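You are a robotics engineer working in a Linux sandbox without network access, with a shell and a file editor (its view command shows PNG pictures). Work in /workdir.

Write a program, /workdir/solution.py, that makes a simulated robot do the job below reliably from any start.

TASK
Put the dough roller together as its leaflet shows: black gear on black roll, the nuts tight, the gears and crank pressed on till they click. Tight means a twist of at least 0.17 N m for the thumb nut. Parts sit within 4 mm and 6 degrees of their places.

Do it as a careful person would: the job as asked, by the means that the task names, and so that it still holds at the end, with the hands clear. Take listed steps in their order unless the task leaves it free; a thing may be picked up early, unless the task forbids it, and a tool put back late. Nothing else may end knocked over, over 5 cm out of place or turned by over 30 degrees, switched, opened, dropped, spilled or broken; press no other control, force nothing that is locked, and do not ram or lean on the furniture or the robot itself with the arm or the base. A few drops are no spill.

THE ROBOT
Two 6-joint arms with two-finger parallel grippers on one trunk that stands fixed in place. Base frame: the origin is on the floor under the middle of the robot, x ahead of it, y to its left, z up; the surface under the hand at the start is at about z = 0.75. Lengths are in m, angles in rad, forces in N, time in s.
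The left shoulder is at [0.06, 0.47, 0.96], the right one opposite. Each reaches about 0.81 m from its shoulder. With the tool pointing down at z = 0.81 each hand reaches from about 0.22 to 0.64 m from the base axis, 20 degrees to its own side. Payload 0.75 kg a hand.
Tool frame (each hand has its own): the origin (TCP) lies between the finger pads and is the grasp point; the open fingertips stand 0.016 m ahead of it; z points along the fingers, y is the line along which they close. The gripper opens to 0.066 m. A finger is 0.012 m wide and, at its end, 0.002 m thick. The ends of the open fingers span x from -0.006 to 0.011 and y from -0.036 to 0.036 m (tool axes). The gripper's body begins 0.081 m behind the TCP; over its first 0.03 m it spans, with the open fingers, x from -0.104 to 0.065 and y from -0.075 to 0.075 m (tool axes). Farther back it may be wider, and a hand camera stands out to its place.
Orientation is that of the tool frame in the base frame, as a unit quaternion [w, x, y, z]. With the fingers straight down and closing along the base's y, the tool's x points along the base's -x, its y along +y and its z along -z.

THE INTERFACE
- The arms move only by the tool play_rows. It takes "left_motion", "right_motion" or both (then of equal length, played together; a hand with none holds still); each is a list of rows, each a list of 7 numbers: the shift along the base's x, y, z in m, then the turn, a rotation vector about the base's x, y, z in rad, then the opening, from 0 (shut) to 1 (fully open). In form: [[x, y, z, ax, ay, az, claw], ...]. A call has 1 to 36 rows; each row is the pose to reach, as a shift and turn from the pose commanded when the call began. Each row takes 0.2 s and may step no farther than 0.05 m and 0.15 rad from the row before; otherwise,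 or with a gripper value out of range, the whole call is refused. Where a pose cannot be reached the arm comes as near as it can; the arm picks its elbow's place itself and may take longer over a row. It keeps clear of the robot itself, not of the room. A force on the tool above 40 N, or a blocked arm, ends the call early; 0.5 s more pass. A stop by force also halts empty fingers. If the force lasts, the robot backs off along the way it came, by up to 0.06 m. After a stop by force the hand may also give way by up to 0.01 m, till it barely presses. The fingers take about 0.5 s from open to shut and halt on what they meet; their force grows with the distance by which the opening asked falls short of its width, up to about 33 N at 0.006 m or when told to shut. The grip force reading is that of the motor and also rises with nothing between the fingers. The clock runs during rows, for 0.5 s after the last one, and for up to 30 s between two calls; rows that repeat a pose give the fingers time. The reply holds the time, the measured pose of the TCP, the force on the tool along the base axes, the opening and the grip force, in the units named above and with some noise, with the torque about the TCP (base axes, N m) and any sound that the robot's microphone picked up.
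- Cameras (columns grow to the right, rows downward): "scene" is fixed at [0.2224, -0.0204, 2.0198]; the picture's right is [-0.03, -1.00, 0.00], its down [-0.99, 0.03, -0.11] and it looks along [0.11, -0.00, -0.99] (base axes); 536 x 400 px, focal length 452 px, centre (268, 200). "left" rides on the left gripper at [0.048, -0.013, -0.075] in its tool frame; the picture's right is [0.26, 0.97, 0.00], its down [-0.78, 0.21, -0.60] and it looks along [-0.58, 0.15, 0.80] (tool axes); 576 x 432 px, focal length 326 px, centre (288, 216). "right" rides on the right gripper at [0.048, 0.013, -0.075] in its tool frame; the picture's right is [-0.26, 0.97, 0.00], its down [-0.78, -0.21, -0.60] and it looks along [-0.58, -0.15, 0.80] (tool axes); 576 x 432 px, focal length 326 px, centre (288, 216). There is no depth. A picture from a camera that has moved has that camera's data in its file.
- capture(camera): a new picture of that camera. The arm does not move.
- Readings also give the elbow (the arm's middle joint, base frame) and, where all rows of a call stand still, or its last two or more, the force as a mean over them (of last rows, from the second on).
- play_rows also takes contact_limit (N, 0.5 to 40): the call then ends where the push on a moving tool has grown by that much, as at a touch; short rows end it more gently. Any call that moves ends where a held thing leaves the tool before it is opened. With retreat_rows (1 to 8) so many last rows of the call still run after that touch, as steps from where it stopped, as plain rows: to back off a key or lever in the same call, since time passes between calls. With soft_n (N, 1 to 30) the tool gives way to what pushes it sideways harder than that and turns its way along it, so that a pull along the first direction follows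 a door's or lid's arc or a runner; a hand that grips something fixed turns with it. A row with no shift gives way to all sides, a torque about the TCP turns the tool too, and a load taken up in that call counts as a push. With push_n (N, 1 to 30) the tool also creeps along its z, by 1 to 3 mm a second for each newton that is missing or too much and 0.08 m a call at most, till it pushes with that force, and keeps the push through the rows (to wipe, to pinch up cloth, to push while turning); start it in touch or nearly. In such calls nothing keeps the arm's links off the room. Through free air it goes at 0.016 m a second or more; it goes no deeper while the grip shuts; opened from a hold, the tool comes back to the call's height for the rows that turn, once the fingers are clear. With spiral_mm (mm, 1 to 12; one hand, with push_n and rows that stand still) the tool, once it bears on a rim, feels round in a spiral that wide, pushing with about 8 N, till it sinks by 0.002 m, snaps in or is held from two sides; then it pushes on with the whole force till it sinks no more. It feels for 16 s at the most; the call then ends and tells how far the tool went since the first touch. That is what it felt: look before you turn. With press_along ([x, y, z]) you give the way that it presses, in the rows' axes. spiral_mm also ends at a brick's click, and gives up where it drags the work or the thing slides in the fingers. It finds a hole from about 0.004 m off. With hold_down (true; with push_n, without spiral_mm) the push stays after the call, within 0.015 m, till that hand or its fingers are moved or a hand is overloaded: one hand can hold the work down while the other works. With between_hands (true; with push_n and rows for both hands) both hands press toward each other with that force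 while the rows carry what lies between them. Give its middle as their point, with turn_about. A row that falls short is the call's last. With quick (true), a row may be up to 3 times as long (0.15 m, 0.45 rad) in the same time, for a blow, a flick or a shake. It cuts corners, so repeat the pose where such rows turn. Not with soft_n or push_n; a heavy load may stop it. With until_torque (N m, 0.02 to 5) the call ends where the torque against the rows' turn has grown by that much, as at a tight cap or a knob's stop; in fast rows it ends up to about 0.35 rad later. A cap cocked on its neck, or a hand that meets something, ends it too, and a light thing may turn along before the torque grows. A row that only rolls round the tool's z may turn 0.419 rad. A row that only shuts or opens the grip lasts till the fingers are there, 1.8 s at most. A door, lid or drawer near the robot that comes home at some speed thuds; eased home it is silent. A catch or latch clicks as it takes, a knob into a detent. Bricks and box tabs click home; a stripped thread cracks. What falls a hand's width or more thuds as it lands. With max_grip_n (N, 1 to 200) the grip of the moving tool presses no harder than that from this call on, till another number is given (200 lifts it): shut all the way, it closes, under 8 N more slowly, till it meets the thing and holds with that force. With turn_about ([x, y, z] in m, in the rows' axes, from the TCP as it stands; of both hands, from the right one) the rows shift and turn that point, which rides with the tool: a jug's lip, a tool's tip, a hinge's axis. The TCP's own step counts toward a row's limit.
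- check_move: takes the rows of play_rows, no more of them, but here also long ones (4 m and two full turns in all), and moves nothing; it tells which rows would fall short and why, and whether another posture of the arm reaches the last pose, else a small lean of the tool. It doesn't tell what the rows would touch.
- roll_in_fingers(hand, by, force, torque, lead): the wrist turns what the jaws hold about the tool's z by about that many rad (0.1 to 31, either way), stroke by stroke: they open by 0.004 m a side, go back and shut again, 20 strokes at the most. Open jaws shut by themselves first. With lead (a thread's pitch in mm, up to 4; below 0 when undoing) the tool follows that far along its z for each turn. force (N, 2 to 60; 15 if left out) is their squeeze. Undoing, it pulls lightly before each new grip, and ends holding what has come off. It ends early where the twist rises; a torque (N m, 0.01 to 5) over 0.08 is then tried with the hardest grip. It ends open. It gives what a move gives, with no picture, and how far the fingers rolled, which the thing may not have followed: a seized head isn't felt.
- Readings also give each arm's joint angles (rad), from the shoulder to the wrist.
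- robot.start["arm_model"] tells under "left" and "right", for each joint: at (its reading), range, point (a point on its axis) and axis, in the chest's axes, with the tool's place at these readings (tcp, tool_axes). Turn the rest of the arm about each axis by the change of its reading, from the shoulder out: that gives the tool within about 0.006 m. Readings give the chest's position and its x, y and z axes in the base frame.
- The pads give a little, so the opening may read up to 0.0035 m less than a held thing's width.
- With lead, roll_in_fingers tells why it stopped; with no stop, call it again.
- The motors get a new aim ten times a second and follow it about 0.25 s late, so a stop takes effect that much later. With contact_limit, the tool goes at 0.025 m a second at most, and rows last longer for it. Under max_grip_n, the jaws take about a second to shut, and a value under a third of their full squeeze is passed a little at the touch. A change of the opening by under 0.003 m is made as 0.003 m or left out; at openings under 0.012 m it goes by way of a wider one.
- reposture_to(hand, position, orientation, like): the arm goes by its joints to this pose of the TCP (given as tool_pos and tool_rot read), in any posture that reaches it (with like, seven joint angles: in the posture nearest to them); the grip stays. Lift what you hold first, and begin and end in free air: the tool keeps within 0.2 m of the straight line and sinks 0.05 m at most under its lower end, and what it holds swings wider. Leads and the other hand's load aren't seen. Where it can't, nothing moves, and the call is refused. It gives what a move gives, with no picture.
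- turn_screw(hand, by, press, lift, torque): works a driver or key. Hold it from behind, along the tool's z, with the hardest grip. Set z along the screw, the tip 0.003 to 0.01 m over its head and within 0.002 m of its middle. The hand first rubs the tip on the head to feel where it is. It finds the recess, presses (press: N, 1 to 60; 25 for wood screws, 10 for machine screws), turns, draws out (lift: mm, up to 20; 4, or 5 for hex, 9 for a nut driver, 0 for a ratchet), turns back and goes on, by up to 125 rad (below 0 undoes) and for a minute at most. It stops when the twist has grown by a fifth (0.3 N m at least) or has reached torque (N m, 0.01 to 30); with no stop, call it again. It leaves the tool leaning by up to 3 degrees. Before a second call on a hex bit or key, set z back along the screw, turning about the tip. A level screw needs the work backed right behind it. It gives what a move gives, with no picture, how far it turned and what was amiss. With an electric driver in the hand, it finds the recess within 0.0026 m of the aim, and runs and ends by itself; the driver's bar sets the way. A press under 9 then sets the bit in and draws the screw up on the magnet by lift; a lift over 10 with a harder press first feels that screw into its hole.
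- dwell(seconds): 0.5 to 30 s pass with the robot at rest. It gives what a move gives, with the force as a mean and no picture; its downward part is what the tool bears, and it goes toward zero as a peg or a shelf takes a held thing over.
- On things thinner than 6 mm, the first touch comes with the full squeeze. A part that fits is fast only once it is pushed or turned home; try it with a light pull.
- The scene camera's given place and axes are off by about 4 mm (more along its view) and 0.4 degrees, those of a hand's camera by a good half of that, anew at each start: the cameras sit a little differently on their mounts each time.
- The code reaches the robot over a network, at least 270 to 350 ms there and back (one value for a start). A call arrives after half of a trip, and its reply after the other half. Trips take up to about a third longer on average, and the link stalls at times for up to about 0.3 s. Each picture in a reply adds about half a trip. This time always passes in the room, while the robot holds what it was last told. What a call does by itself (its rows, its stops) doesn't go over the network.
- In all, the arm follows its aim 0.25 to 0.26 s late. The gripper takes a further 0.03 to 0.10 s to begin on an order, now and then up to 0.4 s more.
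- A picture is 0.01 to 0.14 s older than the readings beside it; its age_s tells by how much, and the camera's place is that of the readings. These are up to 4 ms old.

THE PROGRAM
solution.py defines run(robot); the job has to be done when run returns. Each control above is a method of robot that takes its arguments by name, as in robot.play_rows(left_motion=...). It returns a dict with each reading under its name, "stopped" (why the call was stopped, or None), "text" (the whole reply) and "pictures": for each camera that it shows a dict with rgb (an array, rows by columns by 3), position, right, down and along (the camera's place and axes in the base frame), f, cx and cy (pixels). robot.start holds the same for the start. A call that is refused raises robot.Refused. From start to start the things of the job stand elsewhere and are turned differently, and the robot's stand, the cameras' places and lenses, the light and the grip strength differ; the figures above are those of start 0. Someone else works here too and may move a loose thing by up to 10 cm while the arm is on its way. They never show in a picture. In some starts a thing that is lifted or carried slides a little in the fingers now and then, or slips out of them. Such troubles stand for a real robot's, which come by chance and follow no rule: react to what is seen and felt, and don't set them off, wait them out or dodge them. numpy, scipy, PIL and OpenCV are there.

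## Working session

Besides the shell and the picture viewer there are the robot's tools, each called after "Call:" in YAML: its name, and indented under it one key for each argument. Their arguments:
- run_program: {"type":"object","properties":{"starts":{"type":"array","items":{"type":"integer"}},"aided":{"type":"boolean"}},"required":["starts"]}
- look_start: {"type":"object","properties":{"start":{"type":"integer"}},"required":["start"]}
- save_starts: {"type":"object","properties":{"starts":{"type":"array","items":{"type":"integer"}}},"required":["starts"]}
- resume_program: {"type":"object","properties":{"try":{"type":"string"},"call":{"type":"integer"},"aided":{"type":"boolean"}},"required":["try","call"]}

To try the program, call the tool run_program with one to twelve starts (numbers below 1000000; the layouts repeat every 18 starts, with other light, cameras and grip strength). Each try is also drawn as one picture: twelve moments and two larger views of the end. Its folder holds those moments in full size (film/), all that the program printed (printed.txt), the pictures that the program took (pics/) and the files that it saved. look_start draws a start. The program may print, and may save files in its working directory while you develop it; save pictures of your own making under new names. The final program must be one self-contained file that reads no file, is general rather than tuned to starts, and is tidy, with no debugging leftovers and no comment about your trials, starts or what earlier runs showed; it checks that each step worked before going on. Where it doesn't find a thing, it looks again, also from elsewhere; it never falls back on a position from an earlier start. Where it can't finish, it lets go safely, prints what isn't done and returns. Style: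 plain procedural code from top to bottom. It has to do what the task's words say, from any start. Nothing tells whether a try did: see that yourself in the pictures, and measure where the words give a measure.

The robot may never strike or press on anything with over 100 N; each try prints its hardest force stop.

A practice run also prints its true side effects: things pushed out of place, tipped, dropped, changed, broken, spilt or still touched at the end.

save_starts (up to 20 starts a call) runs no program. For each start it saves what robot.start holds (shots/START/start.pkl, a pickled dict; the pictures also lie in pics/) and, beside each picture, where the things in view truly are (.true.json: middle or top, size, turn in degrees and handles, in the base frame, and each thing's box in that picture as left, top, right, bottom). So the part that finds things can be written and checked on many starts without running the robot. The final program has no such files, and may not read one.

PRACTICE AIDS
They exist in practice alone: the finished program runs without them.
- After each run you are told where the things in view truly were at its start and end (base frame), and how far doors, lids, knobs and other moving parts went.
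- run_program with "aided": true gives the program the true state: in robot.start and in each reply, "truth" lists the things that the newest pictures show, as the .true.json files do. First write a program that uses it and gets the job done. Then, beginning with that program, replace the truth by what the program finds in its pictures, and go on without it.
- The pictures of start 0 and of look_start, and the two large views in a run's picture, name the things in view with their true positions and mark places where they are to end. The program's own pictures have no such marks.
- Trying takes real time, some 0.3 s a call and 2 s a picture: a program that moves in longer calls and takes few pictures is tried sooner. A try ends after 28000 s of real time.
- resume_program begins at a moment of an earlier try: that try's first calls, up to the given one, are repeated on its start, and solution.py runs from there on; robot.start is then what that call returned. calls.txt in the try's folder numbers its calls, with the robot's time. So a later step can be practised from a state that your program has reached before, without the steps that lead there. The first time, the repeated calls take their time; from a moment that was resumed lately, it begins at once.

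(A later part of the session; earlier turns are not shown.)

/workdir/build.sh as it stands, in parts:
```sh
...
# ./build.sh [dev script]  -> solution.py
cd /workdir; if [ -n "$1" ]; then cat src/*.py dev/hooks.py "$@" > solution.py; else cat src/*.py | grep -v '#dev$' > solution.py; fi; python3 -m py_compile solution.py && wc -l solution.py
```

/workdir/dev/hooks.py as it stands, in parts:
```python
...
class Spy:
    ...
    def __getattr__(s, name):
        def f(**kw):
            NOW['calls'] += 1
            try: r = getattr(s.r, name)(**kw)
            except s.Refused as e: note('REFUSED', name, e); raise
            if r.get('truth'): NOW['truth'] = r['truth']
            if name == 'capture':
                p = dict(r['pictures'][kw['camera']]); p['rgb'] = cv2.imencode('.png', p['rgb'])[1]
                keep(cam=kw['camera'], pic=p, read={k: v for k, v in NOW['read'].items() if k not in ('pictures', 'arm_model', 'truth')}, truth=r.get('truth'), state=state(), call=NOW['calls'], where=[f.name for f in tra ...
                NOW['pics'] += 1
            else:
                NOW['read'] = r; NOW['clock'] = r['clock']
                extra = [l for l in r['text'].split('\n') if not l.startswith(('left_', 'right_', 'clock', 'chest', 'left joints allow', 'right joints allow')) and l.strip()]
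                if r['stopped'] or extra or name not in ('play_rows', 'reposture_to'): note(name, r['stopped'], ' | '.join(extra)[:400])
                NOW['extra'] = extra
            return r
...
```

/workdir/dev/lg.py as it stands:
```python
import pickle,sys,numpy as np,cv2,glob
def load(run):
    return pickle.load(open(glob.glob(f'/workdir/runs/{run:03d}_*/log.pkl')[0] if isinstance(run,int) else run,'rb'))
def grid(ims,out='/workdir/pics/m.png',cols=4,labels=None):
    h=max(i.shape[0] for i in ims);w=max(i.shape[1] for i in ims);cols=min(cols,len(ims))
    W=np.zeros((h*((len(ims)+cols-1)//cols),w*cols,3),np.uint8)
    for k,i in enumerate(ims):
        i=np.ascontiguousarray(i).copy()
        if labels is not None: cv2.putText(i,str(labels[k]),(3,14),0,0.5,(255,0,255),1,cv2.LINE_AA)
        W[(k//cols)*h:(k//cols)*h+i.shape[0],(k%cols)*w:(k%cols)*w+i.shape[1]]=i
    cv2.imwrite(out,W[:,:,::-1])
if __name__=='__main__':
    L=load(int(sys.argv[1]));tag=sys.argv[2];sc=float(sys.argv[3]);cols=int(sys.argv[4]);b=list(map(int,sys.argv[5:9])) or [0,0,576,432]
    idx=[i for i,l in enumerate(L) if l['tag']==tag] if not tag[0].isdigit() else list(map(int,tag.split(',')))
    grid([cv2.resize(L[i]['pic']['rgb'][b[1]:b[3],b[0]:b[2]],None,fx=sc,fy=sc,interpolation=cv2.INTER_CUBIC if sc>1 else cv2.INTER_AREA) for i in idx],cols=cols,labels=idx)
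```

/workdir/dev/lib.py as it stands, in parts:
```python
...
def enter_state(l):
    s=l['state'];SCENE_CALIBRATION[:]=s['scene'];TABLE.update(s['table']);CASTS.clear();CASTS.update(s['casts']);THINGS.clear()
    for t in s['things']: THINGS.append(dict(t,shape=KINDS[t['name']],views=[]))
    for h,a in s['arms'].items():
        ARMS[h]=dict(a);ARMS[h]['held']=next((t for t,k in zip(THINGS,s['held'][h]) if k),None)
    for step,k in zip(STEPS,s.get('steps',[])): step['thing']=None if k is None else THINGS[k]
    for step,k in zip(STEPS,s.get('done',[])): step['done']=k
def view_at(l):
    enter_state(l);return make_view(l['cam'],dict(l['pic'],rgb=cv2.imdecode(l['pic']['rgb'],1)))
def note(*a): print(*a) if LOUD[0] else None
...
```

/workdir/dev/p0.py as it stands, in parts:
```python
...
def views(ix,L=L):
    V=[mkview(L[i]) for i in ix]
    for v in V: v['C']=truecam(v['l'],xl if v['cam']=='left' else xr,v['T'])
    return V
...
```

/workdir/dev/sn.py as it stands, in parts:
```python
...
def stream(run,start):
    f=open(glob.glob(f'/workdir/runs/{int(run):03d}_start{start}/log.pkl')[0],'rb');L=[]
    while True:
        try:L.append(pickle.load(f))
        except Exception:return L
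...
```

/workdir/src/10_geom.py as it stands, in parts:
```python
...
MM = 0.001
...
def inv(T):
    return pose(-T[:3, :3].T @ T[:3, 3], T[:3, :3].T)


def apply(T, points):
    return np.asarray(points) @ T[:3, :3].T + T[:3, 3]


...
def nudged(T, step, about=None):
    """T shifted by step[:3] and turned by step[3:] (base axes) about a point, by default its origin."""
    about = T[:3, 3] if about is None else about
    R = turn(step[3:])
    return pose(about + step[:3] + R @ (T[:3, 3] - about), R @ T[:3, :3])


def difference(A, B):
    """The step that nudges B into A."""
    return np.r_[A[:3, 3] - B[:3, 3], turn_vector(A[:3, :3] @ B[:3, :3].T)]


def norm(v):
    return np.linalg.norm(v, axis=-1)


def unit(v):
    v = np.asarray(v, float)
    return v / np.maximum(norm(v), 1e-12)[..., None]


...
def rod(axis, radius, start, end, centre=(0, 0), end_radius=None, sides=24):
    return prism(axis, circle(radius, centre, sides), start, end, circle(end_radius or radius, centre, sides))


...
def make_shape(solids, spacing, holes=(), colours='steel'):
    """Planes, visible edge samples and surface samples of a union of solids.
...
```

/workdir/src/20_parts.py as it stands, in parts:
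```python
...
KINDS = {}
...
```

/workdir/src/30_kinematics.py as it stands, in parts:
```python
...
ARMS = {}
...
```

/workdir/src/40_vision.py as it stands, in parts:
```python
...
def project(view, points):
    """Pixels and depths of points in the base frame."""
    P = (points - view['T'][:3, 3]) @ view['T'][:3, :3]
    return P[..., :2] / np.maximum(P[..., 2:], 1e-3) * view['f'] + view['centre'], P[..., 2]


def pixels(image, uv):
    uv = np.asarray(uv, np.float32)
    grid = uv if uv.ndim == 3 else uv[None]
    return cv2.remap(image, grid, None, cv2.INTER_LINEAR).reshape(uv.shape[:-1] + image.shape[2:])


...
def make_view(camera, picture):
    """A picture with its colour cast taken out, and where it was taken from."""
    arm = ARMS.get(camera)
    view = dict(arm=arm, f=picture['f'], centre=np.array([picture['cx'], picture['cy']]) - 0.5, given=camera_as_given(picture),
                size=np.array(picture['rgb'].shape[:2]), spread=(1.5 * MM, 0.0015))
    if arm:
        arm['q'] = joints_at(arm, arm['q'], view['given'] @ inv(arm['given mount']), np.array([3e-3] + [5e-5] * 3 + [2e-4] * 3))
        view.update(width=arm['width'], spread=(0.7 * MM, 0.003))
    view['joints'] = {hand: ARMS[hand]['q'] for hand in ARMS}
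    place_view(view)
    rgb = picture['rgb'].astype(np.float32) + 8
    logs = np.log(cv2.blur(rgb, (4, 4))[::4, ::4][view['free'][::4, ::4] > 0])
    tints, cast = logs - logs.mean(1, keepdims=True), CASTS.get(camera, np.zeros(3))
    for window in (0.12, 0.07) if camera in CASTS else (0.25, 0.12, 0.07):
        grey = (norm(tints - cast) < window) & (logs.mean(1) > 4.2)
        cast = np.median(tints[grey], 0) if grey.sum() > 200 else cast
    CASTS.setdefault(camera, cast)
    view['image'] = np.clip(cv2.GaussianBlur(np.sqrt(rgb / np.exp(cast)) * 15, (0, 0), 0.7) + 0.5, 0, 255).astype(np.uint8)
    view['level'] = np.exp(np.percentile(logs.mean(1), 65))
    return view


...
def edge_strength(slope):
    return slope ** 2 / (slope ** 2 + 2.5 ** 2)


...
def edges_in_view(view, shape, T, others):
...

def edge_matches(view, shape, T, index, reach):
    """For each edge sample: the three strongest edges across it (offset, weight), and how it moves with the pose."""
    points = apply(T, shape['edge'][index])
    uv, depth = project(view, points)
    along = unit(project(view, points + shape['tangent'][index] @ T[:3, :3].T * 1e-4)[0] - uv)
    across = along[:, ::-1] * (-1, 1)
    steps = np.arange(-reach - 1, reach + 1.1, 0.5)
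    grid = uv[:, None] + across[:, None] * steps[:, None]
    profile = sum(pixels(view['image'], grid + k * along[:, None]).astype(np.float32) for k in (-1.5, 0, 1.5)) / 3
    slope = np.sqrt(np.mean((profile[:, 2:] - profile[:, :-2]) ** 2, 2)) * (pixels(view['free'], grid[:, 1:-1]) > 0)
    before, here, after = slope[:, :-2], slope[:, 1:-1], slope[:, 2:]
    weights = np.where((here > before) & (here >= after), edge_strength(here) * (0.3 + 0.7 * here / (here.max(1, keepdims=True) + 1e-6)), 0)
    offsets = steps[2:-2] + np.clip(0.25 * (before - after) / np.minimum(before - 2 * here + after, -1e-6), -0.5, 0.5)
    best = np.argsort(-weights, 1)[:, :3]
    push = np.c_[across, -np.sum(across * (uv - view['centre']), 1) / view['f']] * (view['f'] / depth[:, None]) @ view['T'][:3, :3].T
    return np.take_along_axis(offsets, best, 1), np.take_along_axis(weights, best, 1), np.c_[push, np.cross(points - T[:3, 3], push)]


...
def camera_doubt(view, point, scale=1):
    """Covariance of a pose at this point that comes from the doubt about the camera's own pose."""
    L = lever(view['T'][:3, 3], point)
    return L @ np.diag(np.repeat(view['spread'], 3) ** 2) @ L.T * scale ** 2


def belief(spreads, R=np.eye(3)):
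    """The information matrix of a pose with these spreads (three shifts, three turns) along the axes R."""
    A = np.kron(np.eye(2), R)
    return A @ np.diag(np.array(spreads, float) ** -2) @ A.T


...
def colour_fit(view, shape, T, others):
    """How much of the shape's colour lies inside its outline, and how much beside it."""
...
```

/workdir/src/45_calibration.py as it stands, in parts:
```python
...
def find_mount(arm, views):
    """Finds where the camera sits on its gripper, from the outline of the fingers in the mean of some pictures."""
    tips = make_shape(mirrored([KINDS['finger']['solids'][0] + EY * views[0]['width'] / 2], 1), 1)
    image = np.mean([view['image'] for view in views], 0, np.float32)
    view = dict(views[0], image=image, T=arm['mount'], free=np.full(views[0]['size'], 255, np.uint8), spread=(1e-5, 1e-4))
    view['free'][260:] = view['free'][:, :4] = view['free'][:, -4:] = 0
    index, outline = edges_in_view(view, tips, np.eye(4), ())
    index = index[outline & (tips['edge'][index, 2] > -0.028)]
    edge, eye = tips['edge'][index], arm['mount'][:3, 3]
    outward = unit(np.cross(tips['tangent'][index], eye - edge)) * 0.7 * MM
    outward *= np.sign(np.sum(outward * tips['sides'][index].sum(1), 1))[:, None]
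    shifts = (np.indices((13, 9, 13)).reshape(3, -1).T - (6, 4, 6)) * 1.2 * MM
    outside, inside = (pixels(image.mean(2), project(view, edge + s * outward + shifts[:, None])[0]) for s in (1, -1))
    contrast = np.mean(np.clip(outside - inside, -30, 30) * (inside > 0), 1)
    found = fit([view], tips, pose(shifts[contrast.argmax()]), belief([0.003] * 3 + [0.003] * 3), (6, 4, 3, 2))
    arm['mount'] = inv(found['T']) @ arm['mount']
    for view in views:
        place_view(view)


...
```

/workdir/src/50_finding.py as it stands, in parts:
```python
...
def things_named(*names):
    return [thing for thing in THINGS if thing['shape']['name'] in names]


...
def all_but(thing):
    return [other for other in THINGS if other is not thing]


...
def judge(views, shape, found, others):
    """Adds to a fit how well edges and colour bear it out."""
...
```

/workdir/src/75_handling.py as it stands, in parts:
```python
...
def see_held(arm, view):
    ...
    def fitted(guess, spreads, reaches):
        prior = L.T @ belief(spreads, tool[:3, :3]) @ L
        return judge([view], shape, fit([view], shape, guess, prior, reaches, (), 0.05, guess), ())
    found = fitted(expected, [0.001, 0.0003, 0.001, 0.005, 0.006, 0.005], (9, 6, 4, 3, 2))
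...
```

```bash
cd /workdir && python3 - <<'E'
import sys;sys.path.insert(0,'dev');from ed import *
sub('dev/hooks.py',"except s.Refused as e: note('REFUSED', name, e); raise","except s.Refused as e: NOW['calls'] -= 1; note('REFUSED', name, e, kw.get('like'), ARMS[kw['hand']]['q'] if 'hand' in kw else ''); raise")
fn('40','edge_matches','''
def edge_matches(view, shape, T, index, outline, growth, reach):
    """For each edge sample: the three strongest edges across it (offset, weight), and how it moves with the pose and the outline's growth."""
    points = apply(T, shape['edge'][index])
    uv, depth = project(view, points)
    along = unit(project(view, points + shape['tangent'][index] @ T[:3, :3].T * 1e-4)[0] - uv)
    across = along[:, ::-1] * (-1, 1)
    push = np.c_[across, -np.sum(across * (uv - view['centre']), 1) / view['f']] * (view['f'] / depth[:, None]) @ view['T'][:3, :3].T
    outward = outline * np.sign(np.sum(push * (shape['sides'][index].sum(1) @ T[:3, :3].T), 1))
    steps = np.arange(-reach - 1, reach + 1.1, 0.5)
    grid = uv[:, None] + across[:, None] * (steps + growth * outward[:, None])[..., None]
    profile = sum(pixels(view['image'], grid + k * along[:, None]).astype(np.float32) for k in (-1.5, 0, 1.5)) / 3
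    slope = np.sqrt(np.mean((profile[:, 2:] - profile[:, :-2]) ** 2, 2)) * (pixels(view['free'], grid[:, 1:-1]) > 0)
    before, here, after = slope[:, :-2], slope[:, 1:-1], slope[:, 2:]
    weights = np.where((here > before) & (here >= after), edge_strength(here) * (0.3 + 0.7 * here / (here.max(1, keepdims=True) + 1e-6)), 0)
    offsets = steps[2:-2] + np.clip(0.25 * (before - after) / np.minimum(before - 2 * here + after, -1e-6), -0.5, 0.5)
    best = np.argsort(-weights, 1)[:, :3]
    return np.take_along_axis(offsets, best, 1), np.take_along_axis(weights, best, 1), np.c_[push, np.cross(points - T[:3, 3], push), outward]
''')
fn('40','fit','''
def fit(views, shape, T, prior, reaches=(6, 4, 3, 2), others=(), doubt=1):
    """Refines a pose on the edges in some views. Each view may see it a little shifted, as its camera's pose is not exact,
    and with its outline a little grown or shrunk, as blur does that."""
    expected, n = T, len(views)
    seen, growths = [T] * n, np.zeros(n)
    links = [np.linalg.inv(camera_doubt(view, T[:3, 3], scale)) for view, scale in zip(views, np.ones(n) * doubt)]
    firmness = [(view['blur'] * max(0.35 * MM * view['f'] / norm(apply(T, shape['middle']) - view['T'][:3, 3]), 0.4)) ** -2 for view in views]
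    for step, reach in enumerate(reaches):
        if step % 2 == 0:
            samples = [edges_in_view(view, shape, S, others) for view, S in zip(views, seen)]
        matches = [edge_matches(view, shape, S, index, outline, growth, reach) if len(index) > 4 else None
                   for view, S, (index, outline), growth in zip(views, seen, samples, growths)]
        base, pull = np.zeros((n + 1, 7, n + 1, 7)), np.zeros((n + 1, 7))
        base[n, :6, n, :6], base[n, 6, n, 6], pull[n, :6] = prior + sum(links), 1, prior @ difference(expected, T)
        for k, link in enumerate(links):
            base[k, :6, k, :6], base[k, :6, n, :6], base[n, :6, k, :6], base[k, 6, k, 6] = link, -link, -link, firmness[k]
            pull[k] = np.r_[link @ difference(T, seen[k]), -firmness[k] * growths[k]]
            pull[n, :6] -= pull[k, :6]
        x = np.zeros((n + 1, 7))
        for width in np.maximum(reach * np.array([0.6, 0.45, 0.3, 0.25]), 0.7):
            H, g, informations = base.copy(), pull.copy(), np.zeros((n, 6, 6))
            for k, match in enumerate(matches):
                if match:
                    offsets, weights, J = match
                    shares = weights * np.exp(-0.5 * ((offsets - (J @ x[k])[:, None]) / width) ** 2)
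                    shares *= 0.4 / (shares.sum(1, keepdims=True) + 0.3)
                    own = J.T * shares.sum(1) @ J
                    H[k, :, k] += own
                    g[k] += J.T @ np.sum(shares * offsets, 1)
                    informations[k] = own[:6, :6] - np.outer(own[6, :6], own[6, :6]) / (own[6, 6] + firmness[k])
            x = np.linalg.solve(H.reshape(7 * n + 7, -1), g.ravel()).reshape(-1, 7)
        T, seen, growths = nudged(T, x[n, :6]), [nudged(S, move[:6]) for S, move in zip(seen, x)], growths + x[:n, 6]
    hits = [np.max(m[1] * np.exp(-0.5 * (m[0] - (m[2] @ move)[:, None]) ** 2), 1) if m else np.zeros(0) for m, move in zip(matches, x)]
    return dict(T=T, seen=seen, informations=informations, growths=growths, counts=np.array([len(h) for h in hits]),
                edges=np.array([h.mean() if len(h) else 0 for h in hits]))
''')
sub('40',"spread=(1.5 * MM, 0.0015))","spread=(1.5 * MM, 0.0015), blur=1.0)")
sub('45',"spread=(1e-5, 1e-4))","spread=(1e-5, 1e-4), blur=0.01)")
sub('75',"reaches, (), 0.05, guess), ())","reaches, (), 0.05), ())")
E
cat > dev/w4.py <<'E'
from lib import *
L=[l for l in stream(18,9) if 'pic' in l];S={}
for nm,groups in (('white gear',((1022,1025),(1028,1033),(1043,1049),(1190,1198))),('black gear',((979,989),))):
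  for a,b in groups:
    V=[view_at(l) for l in L if a<=l['call']<=b];l=[l for l in L if l['call']>=b][0];enter_state(l);t=things_named(nm)[0];S.setdefault(nm,[]).append((V,t['T'],all_but(t)))
def model(p,c):
    r,h,w,l,b=p;return dict(KINDS['white gear'],**make_shape([rod(0,r,0,w),rod(0,h,w,l)],1.2,[(0,b,l,(0,0),1),(0,b,0,(0,0),-1)],c),tint=c)
def fits(sh,nm,blur):
    o=[]
    for V,T,ot in S[nm]:
        for v in V: v['blur']=blur
        o.append(judge(V,sh,fit(V,sh,T,belief([.01,.01,.01,.1,.1,.1]),(9,6,4,3,2),ot,1.),ot))
    return o
for nm in S:
  for blur in (.01,1):
    for f in fits(KINDS[nm],nm,blur): print(nm,blur,apply(f['T'],KINDS[nm]['middle'])*1000,f['T'][:3,0],f['growths'],f['edges'],round(f['quality'],2))
  p=np.array([16.8,9,12,24,5.2]);sc=lambda p:np.mean([f['edges']@f['counts']/f['counts'].sum() for f in fits(model(p,nm[:5]),nm,.01)]);best=sc(p)
  for st in (.4,.25,.15):
    for k in range(5):
        for sg in (1,-1):
            for _ in range(3):
                q=p.copy();q[k]+=sg*st;s=sc(q)
                if s>best: best,p=s,q
                else: break
  print(p,best);sh=model(p,nm[:5])
  for f in fits(sh,nm,1): print(nm,apply(f['T'],sh['middle'])*1000,f['T'][:3,0],f['growths'],f['edges'],round(f['quality'],2),np.mean([colour_fit(v,sh,T,()) for v,T in zip(S[nm][0][0],f['seen'])],0))
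E
cd dev && python3 w4.py
```

```text
white gear 0.01 [ 494.63 -461.2   779.15] [ 0.   -1.    0.08] [0. 0.] [0.55 0.82] 0.47
white gear 0.01 [ 494.98 -461.45  778.6 ] [-0.   -1.    0.05] [ 0. -0.  0.] [0.53 0.63 0.53] 0.38
white gear 0.01 [ 494.48 -461.63  779.  ] [ 0.01 -1.    0.06] [ 0.  0. -0.] [0.63 0.52 0.52] 0.42
white gear 0.01 [ 494.4  -461.49  777.9 ] [ 0.   -1.    0.05] [0. 0. 0. 0. 0.] [0.55 0.77 0.5  0.55 0.53] 0.44
white gear 1 [ 494.21 -461.77  777.86] [-0.   -1.    0.07] [-0.98  0.42] [0.43 0.83] 0.43
white gear 1 [ 494.97 -461.43  778.21] [ 0.   -1.    0.05] [0.12 0.05 0.46] [0.53 0.65 0.54] 0.39
white gear 1 [ 494.7  -461.57  778.17] [ 0.01 -1.    0.07] [ 0.55  0.57 -0.15] [0.62 0.53 0.52] 0.43
white gear 1 [ 494.58 -461.53  777.02] [-0.   -1.    0.05] [0.51 0.38 0.38 0.3  0.62] [0.55 0.74 0.48 0.55 0.54] 0.44
[16.65  9.8  12.   23.85  4.8 ] 0.655051960820619
white gear [ 494.41 -460.92  778.91] [ 0.   -1.    0.05] [-0.09  0.29] [0.58 0.89] 0.5 [0.4 0. ]
white gear [ 495.11 -461.31  778.48] [ 0.01 -1.    0.04] [0.13 0.41 0.68] [0.55 0.76 0.61] 0.42 [0.38 0.  ]
white gear [ 494.41 -461.62  778.5 ] [ 0.01 -1.    0.05] [ 0.08  0.57 -0.01] [0.64 0.68 0.56] 0.51 [0.4 0. ]
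white gear [ 494.71 -461.53  778.29] [ 0.02 -1.    0.04] [0.37 0.42 0.35 0.52 0.59] [0.66 0.8  0.57 0.6  0.6 ] 0.49 [0.4 0. ]
black gear 0.01 [ 490.44 -522.54  778.16] [-0.02 -1.    0.  ] [ 0. -0. -0.  0.  0.] [0.53 0.61 0.5  0.5  0.47] 0.46
black gear 1 [ 490.51 -522.44  778.01] [-0.02 -1.    0.  ] [ 0.1  -0.26 -0.29  0.21  0.86] [0.54 0.62 0.51 0.49 0.5 ] 0.47
[16.65 10.1  11.5  23.35  5.05] 0.6420107756339526
black gear [ 490.58 -522.49  778.42] [-0.   -1.   -0.01] [-0.14  0.29 -0.2  -0.05  0.05] [0.56 0.67 0.55 0.72 0.7 ] 0.57 [0.85 0.11]
```

```bash
cd /workdir && wc -l src/*.py && cat src/10_geom.py src/20_parts.py
```

```text
   174 src/10_geom.py
    96 src/20_parts.py
   119 src/30_kinematics.py
   336 src/40_vision.py
    79 src/45_calibration.py
   235 src/50_finding.py
   132 src/55_clearance.py
   209 src/60_moving.py
   180 src/65_survey.py
    82 src/70_grasps.py
   164 src/72_planning.py
   156 src/75_handling.py
   220 src/80_fitting.py
   140 src/85_frame.py
   139 src/90_job.py
  2461 total
import numpy as np
import cv2
from scipy.spatial import cKDTree
from scipy.spatial.transform import Rotation

MM = 0.001
EX, EY, EZ = np.eye(3)


# ---------------------------------------------------------------- poses (4 x 4 matrices)

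def turn(vector):
    return cv2.Rodrigues(np.array(vector, float))[0]


def turn_vector(R):
    return Rotation.from_matrix(R).as_rotvec()


def pose(p=(0, 0, 0), R=np.eye(3)):
    T = np.eye(4)
    T[:3, :3], T[:3, 3] = R, p
    return T


def inv(T):
    return pose(-T[:3, :3].T @ T[:3, 3], T[:3, :3].T)


def apply(T, points):
    return np.asarray(points) @ T[:3, :3].T + T[:3, 3]


def shifted(T, shift):
    return pose(T[:3, 3] + shift, T[:3, :3])


def nudged(T, step, about=None):
    """T shifted by step[:3] and turned by step[3:] (base axes) about a point, by default its origin."""
    about = T[:3, 3] if about is None else about
    R = turn(step[3:])
    return pose(about + step[:3] + R @ (T[:3, 3] - about), R @ T[:3, :3])


def difference(A, B):
    """The step that nudges B into A."""
    return np.r_[A[:3, 3] - B[:3, 3], turn_vector(A[:3, :3] @ B[:3, :3].T)]


def norm(v):
    return np.linalg.norm(v, axis=-1)


def unit(v):
    v = np.asarray(v, float)
    return v / np.maximum(norm(v), 1e-12)[..., None]


# ---------------------------------------------------------------- shapes: unions of convex solids, drawn in mm

def prism(axis, outline, start, end, end_outline=None):
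    """A convex outline, given in the two other coordinates, drawn out along an axis."""
    ends = (outline, start), (outline if end_outline is None else end_outline, end)
    return np.array([np.insert(np.array(o, float), axis, level, axis=1) for o, level in ends]) * MM


def box(x0, x1, y0, y1, z0, z1):
    return prism(2, [(x0, y0), (x1, y0), (x1, y1), (x0, y1)], z0, z1)


def circle(radius, centre=(0, 0), sides=24):
    a = (np.arange(sides) + 0.5) * 2 * np.pi / sides
    return np.c_[np.cos(a), np.sin(a)] * radius * (1 + (np.pi / sides) ** 2 / 3) + centre


def rod(axis, radius, start, end, centre=(0, 0), end_radius=None, sides=24):
    return prism(axis, circle(radius, centre, sides), start, end, circle(end_radius or radius, centre, sides))


def mirrored(solids, *axes):
    for axis in axes:
        solids = solids + [s * (1 - 2 * np.eye(3)[axis]) for s in solids]
    return solids


def faces_of(solid):
    """Outward planes (normal, offset) of a solid: its sides, then its two ends."""
    A, B = solid
    normals = np.cross(np.roll(A, -1, 0) - A + np.roll(B, -1, 0) - B, B - A)
    ends = [np.cross(E - E.mean(0), np.roll(E, -1, 0) - E.mean(0)).sum(0) for E in solid]
    normals, points = unit(np.vstack([normals * 1e6, np.array(ends) * 1e6])), np.vstack([A, A[0], B[0]])
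    normals *= np.sign(np.sum(normals * (points - solid.mean((0, 1))), 1))[:, None]
    return np.c_[normals, np.sum(normals * points, 1)]


def depth_outside(shape, points):
    """About how far points (in the shape's own axes) lie outside it; negative inside."""
    heights = points @ shape['planes'][:, :3].T - shape['planes'][:, 3]
    return np.maximum.reduceat(heights, shape['starts'], axis=1).min(1)


def make_shape(solids, spacing, holes=(), colours='steel'):
    """Planes, visible edge samples and surface samples of a union of solids.

    holes are (axis, radius, level, centre, facing): round openings that only show as outlines."""
    faces = [faces_of(s) for s in solids]
    colours = [colours] * len(solids) if isinstance(colours, str) else colours
    shape = dict(solids=solids, planes=np.vstack(faces), starts=np.cumsum([0] + [len(f) for f in faces[:-1]]))
    edges, skin = [], []
    for index, (solid, planes) in enumerate(zip(solids, faces)):
        n, corners = solid.shape[1], solid.reshape(-1, 3)
        for i in range(n):
            j = (i + 1) % n
            for a, b, f, g in ((i, j, i, n), (n + i, n + j, i, n + 1), (j, n + j, i, j)):
                length = norm(corners[b] - corners[a]) / (spacing * MM)
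                count = int(length + (i * 0.618) % 1)
                for t in (np.arange(count) + 0.5) / max(count, 1):
                    edges.append(np.r_[corners[a] + t * (corners[b] - corners[a]), unit(corners[b] - corners[a]),
                                       planes[f, :3], planes[g, :3], index, a, b, t])
            skin += [np.r_[p, planes[i, :3], index] for p in spread(corners[[i, j, n + j, n + i]], spacing)]
        for end in (0, 1):
            skin += [np.r_[p, planes[n + end, :3], index] for p in spread(solid[end], spacing)]
    edges, skin = np.array(edges), np.array(skin)
    u = edges[:, 6:9]
    v = np.cross(edges[:, 3:6], u)
    around = [edges[:, :3] + 0.3 * MM * (np.cos(a) * u + np.sin(a) * v) for a in (np.arange(24) + 0.3) * np.pi / 12]
    filled = np.sum([depth_outside(shape, p) < 0 for p in around], 0)
    smooth = np.sum(edges[:, 6:9] * edges[:, 9:12], 1) > 0.85
    keep = np.where(smooth, filled <= 12, (filled != 12) & (filled < 23))
    edges = np.c_[edges, np.where(smooth, 0, np.where(filled < 12, 1, 2))][keep]
    for axis, radius, level, centre, facing in holes:
        rim = rod(axis, radius, level, level, centre, sides=max(10, int(9 * radius / spacing)))[0]
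        for p, t in zip(rim, unit(np.roll(rim, -1, 0) - np.roll(rim, 1, 0))):
            edges = np.vstack([edges, np.r_[p, t, np.tile(np.eye(3)[axis] * facing, 2), -1, 0, 0, 0, 1]])
    skin = skin[depth_outside(shape, skin[:, :3] + 0.2 * MM * skin[:, 3:6]) > 0]
    corners = np.vstack([s.reshape(-1, 3) for s in solids])
    shape.update(edge=edges[:, :3], tangent=edges[:, 3:6], sides=edges[:, 6:12].reshape(-1, 2, 3), kind=edges[:, 16],
                 source=edges[:, 12:16], skin=skin[:, :3], normal=skin[:, 3:6], corners=corners,
                 colour=np.array(colours)[skin[:, 6].astype(int)], middle=(corners.min(0) + corners.max(0)) / 2)
    shape['radius'] = norm(corners - shape['middle']).max()
    return shape


def spread(polygon, spacing):
    """Evenly spread points in a convex polygon."""
    a, b, c = polygon[0], polygon[1:-1], polygon[2:]
    areas = np.cumsum(norm(np.cross(b - a, c - a))) / 2
    count = int(areas[-1] / (1.5 * spacing * MM) ** 2 + (polygon.sum() * 7919) % 1)
    k = np.arange(count) + 0.5
    share = k / max(count, 1) * areas[-1]
    which = np.searchsorted(areas, share)
    before = np.r_[0, areas][which]
    r, s = np.sqrt((k * 0.618034) % 1)[:, None], ((share - before) / (areas[which] - before + 1e-15))[:, None]
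    return a + r * ((1 - s) * b[which] + s * c[which] - a)


def hidden(shape, points, eye):
    """Whether the shape stands between each point and the eye (all in the shape's own axes)."""
    normals = shape['planes'][:, :3].T.astype(np.float32)
    rays = (eye - points).astype(np.float32) @ normals
    room = shape['planes'][:, 3].astype(np.float32) - 0.2 * MM - points.astype(np.float32) @ normals
    t = room / np.where(np.abs(rays) < 1e-9, 1e-9, rays)
    enter = np.maximum.reduceat(np.where(rays < -1e-9, t, 0), shape['starts'], axis=1)
    leave = np.minimum.reduceat(np.where(rays >= -1e-9, t, 1), shape['starts'], axis=1)
    return (np.maximum(enter, 0) < np.minimum(leave, 1)).any(1)


def visible_edges(shape, eye):
    """Indices of the edge samples seen from the eye, and which of them lie on an outline."""
    facing = np.einsum('nkj,nj->nk', shape['sides'], unit(eye - shape['edge'])) > 0
    outline = (facing[:, 0] != facing[:, 1]) & (shape['kind'] < 2)
    index = np.flatnonzero(outline | ((shape['kind'] > 0) & facing.any(1)))
    index = index[~hidden(shape, shape['edge'][index], eye)]
    return index, outline[index]


# ---------------------------------------------------------------- what the things look like
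# All parts are drawn in the frame's axes: x along the rolls toward the gears, y toward the idler roll, z up.

TABLE_Z = 0.75
BOARD_Z = 0.758
KINDS = {}
TABLE = dict(near=0.2, right=-0.56, depth=0.8, length=1.2)


def define(name, solids, colours, spacing, holes=(), rests=(EZ,), tilts=(), yaw_step=10, round_about=None, twofold=False):
    """rests: which way is up when the thing lies still; tilts: by how many degrees it may lean from there."""
    KINDS[name] = dict(make_shape(solids, spacing, holes, colours), name=name, rests=unit(rests), tilts=tilts,
                       yaw_step=yaw_step, round_about=round_about, twofold=twofold, probes={},
                       tint=colours if isinstance(colours, str) else colours[0])


def define_frame():
    teal = [box(-125, 125, -75, 75, 0.5, 11.5), box(116.2, 119.3, -30, 30, 12, 18),
            prism(0, [(-35, 12), (35, 12), (35, 19), (32.4, 26), (-32.4, 26), (-35, 19)], 86.7, 111)]
    teal += mirrored([box(62.2, 78, -55, 55, 12, 66), box(49, 52.6, -50, 50, 12, 16)], 0)
    teal += mirrored([box(-40, 40, 63.4, 67, 12, 15), box(-108, -78, 34, 39, 12, 24)], 1)
    teal += mirrored([prism(0, [(30.2, 66), (55, 66), (55, 92), (31.9, 92), (30.2, 90.3)], 62.2, 78),
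                      box(56, 62.2, 40.2, 52.1, 56.4, 86), box(49.3, 56, 43.7, 48.5, 56.4, 60.5),
                      prism(0, [(40.2, 56.4), (43.7, 56.4), (43.7, 85), (41.7, 88), (40.2, 88)], 49.3, 56),
                      prism(0, [(52.1, 56.4), (48.5, 56.4), (48.5, 85), (50.6, 88), (52.1, 88)], 49.3, 56)], 0, 1)
    studs = mirrored([rod(2, 3, 92, 113.7, (70.1, 44.1), sides=12)], 0, 1)
    define('frame', teal + studs, ['teal'] * len(teal) + ['steel'] * 4, 3.5, yaw_step=4)


def define_parts():
    def ring(inset):
        return np.array([(1, -1), (1, 1), (-1, 1), (-1, -1)]) * (47 - inset, 62 - inset)
    walls = [prism(2, np.vstack([ring(3.8)[[k - 1, k]], ring(4.6)[[k, k - 1]]]), 1, 17, np.vstack([ring(0.8)[[k - 1, k]], ring(1.6)[[k, k - 1]]]))
             for k in range(4)]
    rims = mirrored([rod(0, 1, -45, 45, (61, 17), sides=12)], 1) + mirrored([rod(1, 1, -60, 60, (46, 17), sides=12)], 0)
    define('tray', [prism(2, ring(3.8), 0, 1)] + walls + rims, 'steel', 3, tilts=(8, 16), yaw_step=6, twofold=True)

    lugs = [prism(0, [(-10.1, 13), (10.1, 13), (10.1, 24.7), (8.8, 26), (-8.8, 26), (-10.1, 24.7)], -11.5, 11.5)]
    lugs += mirrored([prism(0, [(21, 13), (29.6, 13), (29.6, 26), (22.3, 26), (21, 24.7)], -11.5, 11.5)], 1)
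    define('block', [box(-11.5, 11.5, -29.6, 29.6, 0, 13)] + lugs + mirrored([box(8.6, 11.5, 29.6, 35, 0, 26)], 0, 1),
           'yellow', 1.5, rests=(EZ, EX, -EZ), tilts=(13, 26), twofold=True)

    for name, colour, end in (('drive roll', 'steel', 137.5), ('idler roll', 'black', 109.5)):
        define(name, [rod(0, 15, -56, 56), rod(0, 5, -81.7, end - 1.3), rod(0, 7.3, 84.5, 87), rod(0, 5, end - 1.3, end, end_radius=3.7),
                      rod(0, 5, -81.7, -83, end_radius=3.7)], [colour] + ['steel'] * 4, 2.5, tilts=(8,), yaw_step=4, round_about=EX)

    define('bar', [box(-8, 8, -55, 55, 0, 8), box(-6, 6, -20, 20, 8, 20)], 'teal', 1.5, rests=(EZ, EX, -EZ), tilts=(10, 20),
           holes=[(2, 3.5, z, (0, y), facing) for y in (-44.1, 44.1) for z, facing in ((0, -1), (8, 1))], yaw_step=7.5, twofold=True)

    define('nut', [rod(2, 11.9, 5, 17, sides=8), rod(2, 8, 0, 5)], 'black', 1, holes=[(2, 3.3, 17, (0, 0), 1), (2, 3.3, 0, (0, 0), -1)],
           rests=(EZ, EX, -EZ), tilts=(20, 40), yaw_step=15, round_about=EZ)

    for colour in ('white', 'black'):
        define(colour + ' gear', [rod(0, 16.8, 0, 12), rod(0, 9, 12, 24)], colour, 1.2, rests=(EZ, EX, -EX), tilts=(20,),
               holes=[(0, 5.2, 24, (0, 0), 1), (0, 5.2, 0, (0, 0), -1)], round_about=EX)

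    cover = [box(-15.7, 15.7, -39, 39, 94, 96.5), box(-9, 11, -5.7, 5.7, 96.5, 113), box(13.2, 15.7, -36.5, -23.3, 0, 94),
             box(13.2, 15.7, -8.2, 36.5, 0, 94), box(13.2, 15.7, -23.3, -8.2, 79.5, 94)]
    define('cover', cover + mirrored([box(-15.7, 15.7, 36.5, 39, 0, 94)], 1), 'red', 2.5, rests=(EZ, EX, -EX, EY, -EY), tilts=(12,))

    define('crank', [rod(0, 9.6, 10.5, 54, (0, -52)), rod(0, 9.9, 0, 20.5), box(5, 9.5, -7, 7, -58, 0)], ['black', 'steel', 'steel'], 1.5,
           holes=[(0, 5.2, 20.5, (0, 0), 1), (0, 5.2, 0, (0, 0), -1)], rests=(EY, -EY), tilts=(12, 24))

    plate = [box(-55, 55, -1.9, 1.9, 0, 28.6)]
    define('guard', plate + [box(-50, 50, -1.9, 1.9, 28.6, 52), box(-50, 50, -1.9, 26, 52, 56)], 'yellow', 2.5,
           rests=((0, -52, 24), EY, -EZ, EZ), tilts=(12, 24))

    slope = [(-25.2, 42.7), (31.3, 72.2)]
    rails = mirrored([prism(0, slope + [(31.3, 86.4), (-25.2, 56.9)], 50.2, 52.7)], 0)
    define('chute', plate + [box(-50, 50, -1.8, 1.8, 28.6, 56.5), prism(0, slope + [(31.3, 75.2), (-25.2, 45.7)], -50.2, 50.2)] + rails,
           'steel', 2.5, rests=((0, -72.2, 29.5), (0, 42.7, 23.4), (0, 29.5, -56.5), EZ), tilts=(12, 24))


def define_surroundings():
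    racks = [box(x - 9, x + 9, y0, y1, 8, 31.6) for x in (-46.3, 45.7) for y0, y1 in ((10.7, 32.7), (37.7, 117.7), (122.7, 145.2))]
    racks += [box(x - 5.1, x + 5.1, y0, y1, 8, top) for x in (-97.2, 44.5) for y0, y1, top in
              ((-144.3, -131.5, 33.6), (-131.5, -119.7, 23.5), (-119.7, -69.5, 33.6), (-69.5, -57.7, 23.5), (-57.7, -44.9, 33.6))]
    define('rack board', [box(-118.6, 118.6, -159, 159, 0, 8)] + racks, 'wood', 4, yaw_step=2)
    cradles = [box(x, x + 12, y, y + 4, 8, 20) for x in (69, 129) for y in (-27, 13)]
    define('gear board', [box(-169.2, 169.2, -164.1, 164.1, 0, 8)] + cradles, 'wood', 5, yaw_step=2)
    define('leaflet', [prism(0, [(0, 0), (175, 0), (151, 264.5)], -211.7, 211.7)], 'white', 8, yaw_step=2)


def define_fingers():
    def section(x0, x1, y0, y1):
        return [(x0, y0), (x1, y0), (x1, y1), (x0, y1)]
    tip, waist, root = section(-1.7, 8.1, 0, 1.64), section(-20.9, 16.9, 5.4, 24.3), section(-32, 28, 6, 30)
    define('finger', [prism(2, waist, -30, 16.6, tip), prism(2, root, -58, -30, waist)], 'black', 1.5)


define_frame()
define_parts()
define_surroundings()
define_fingers()
```

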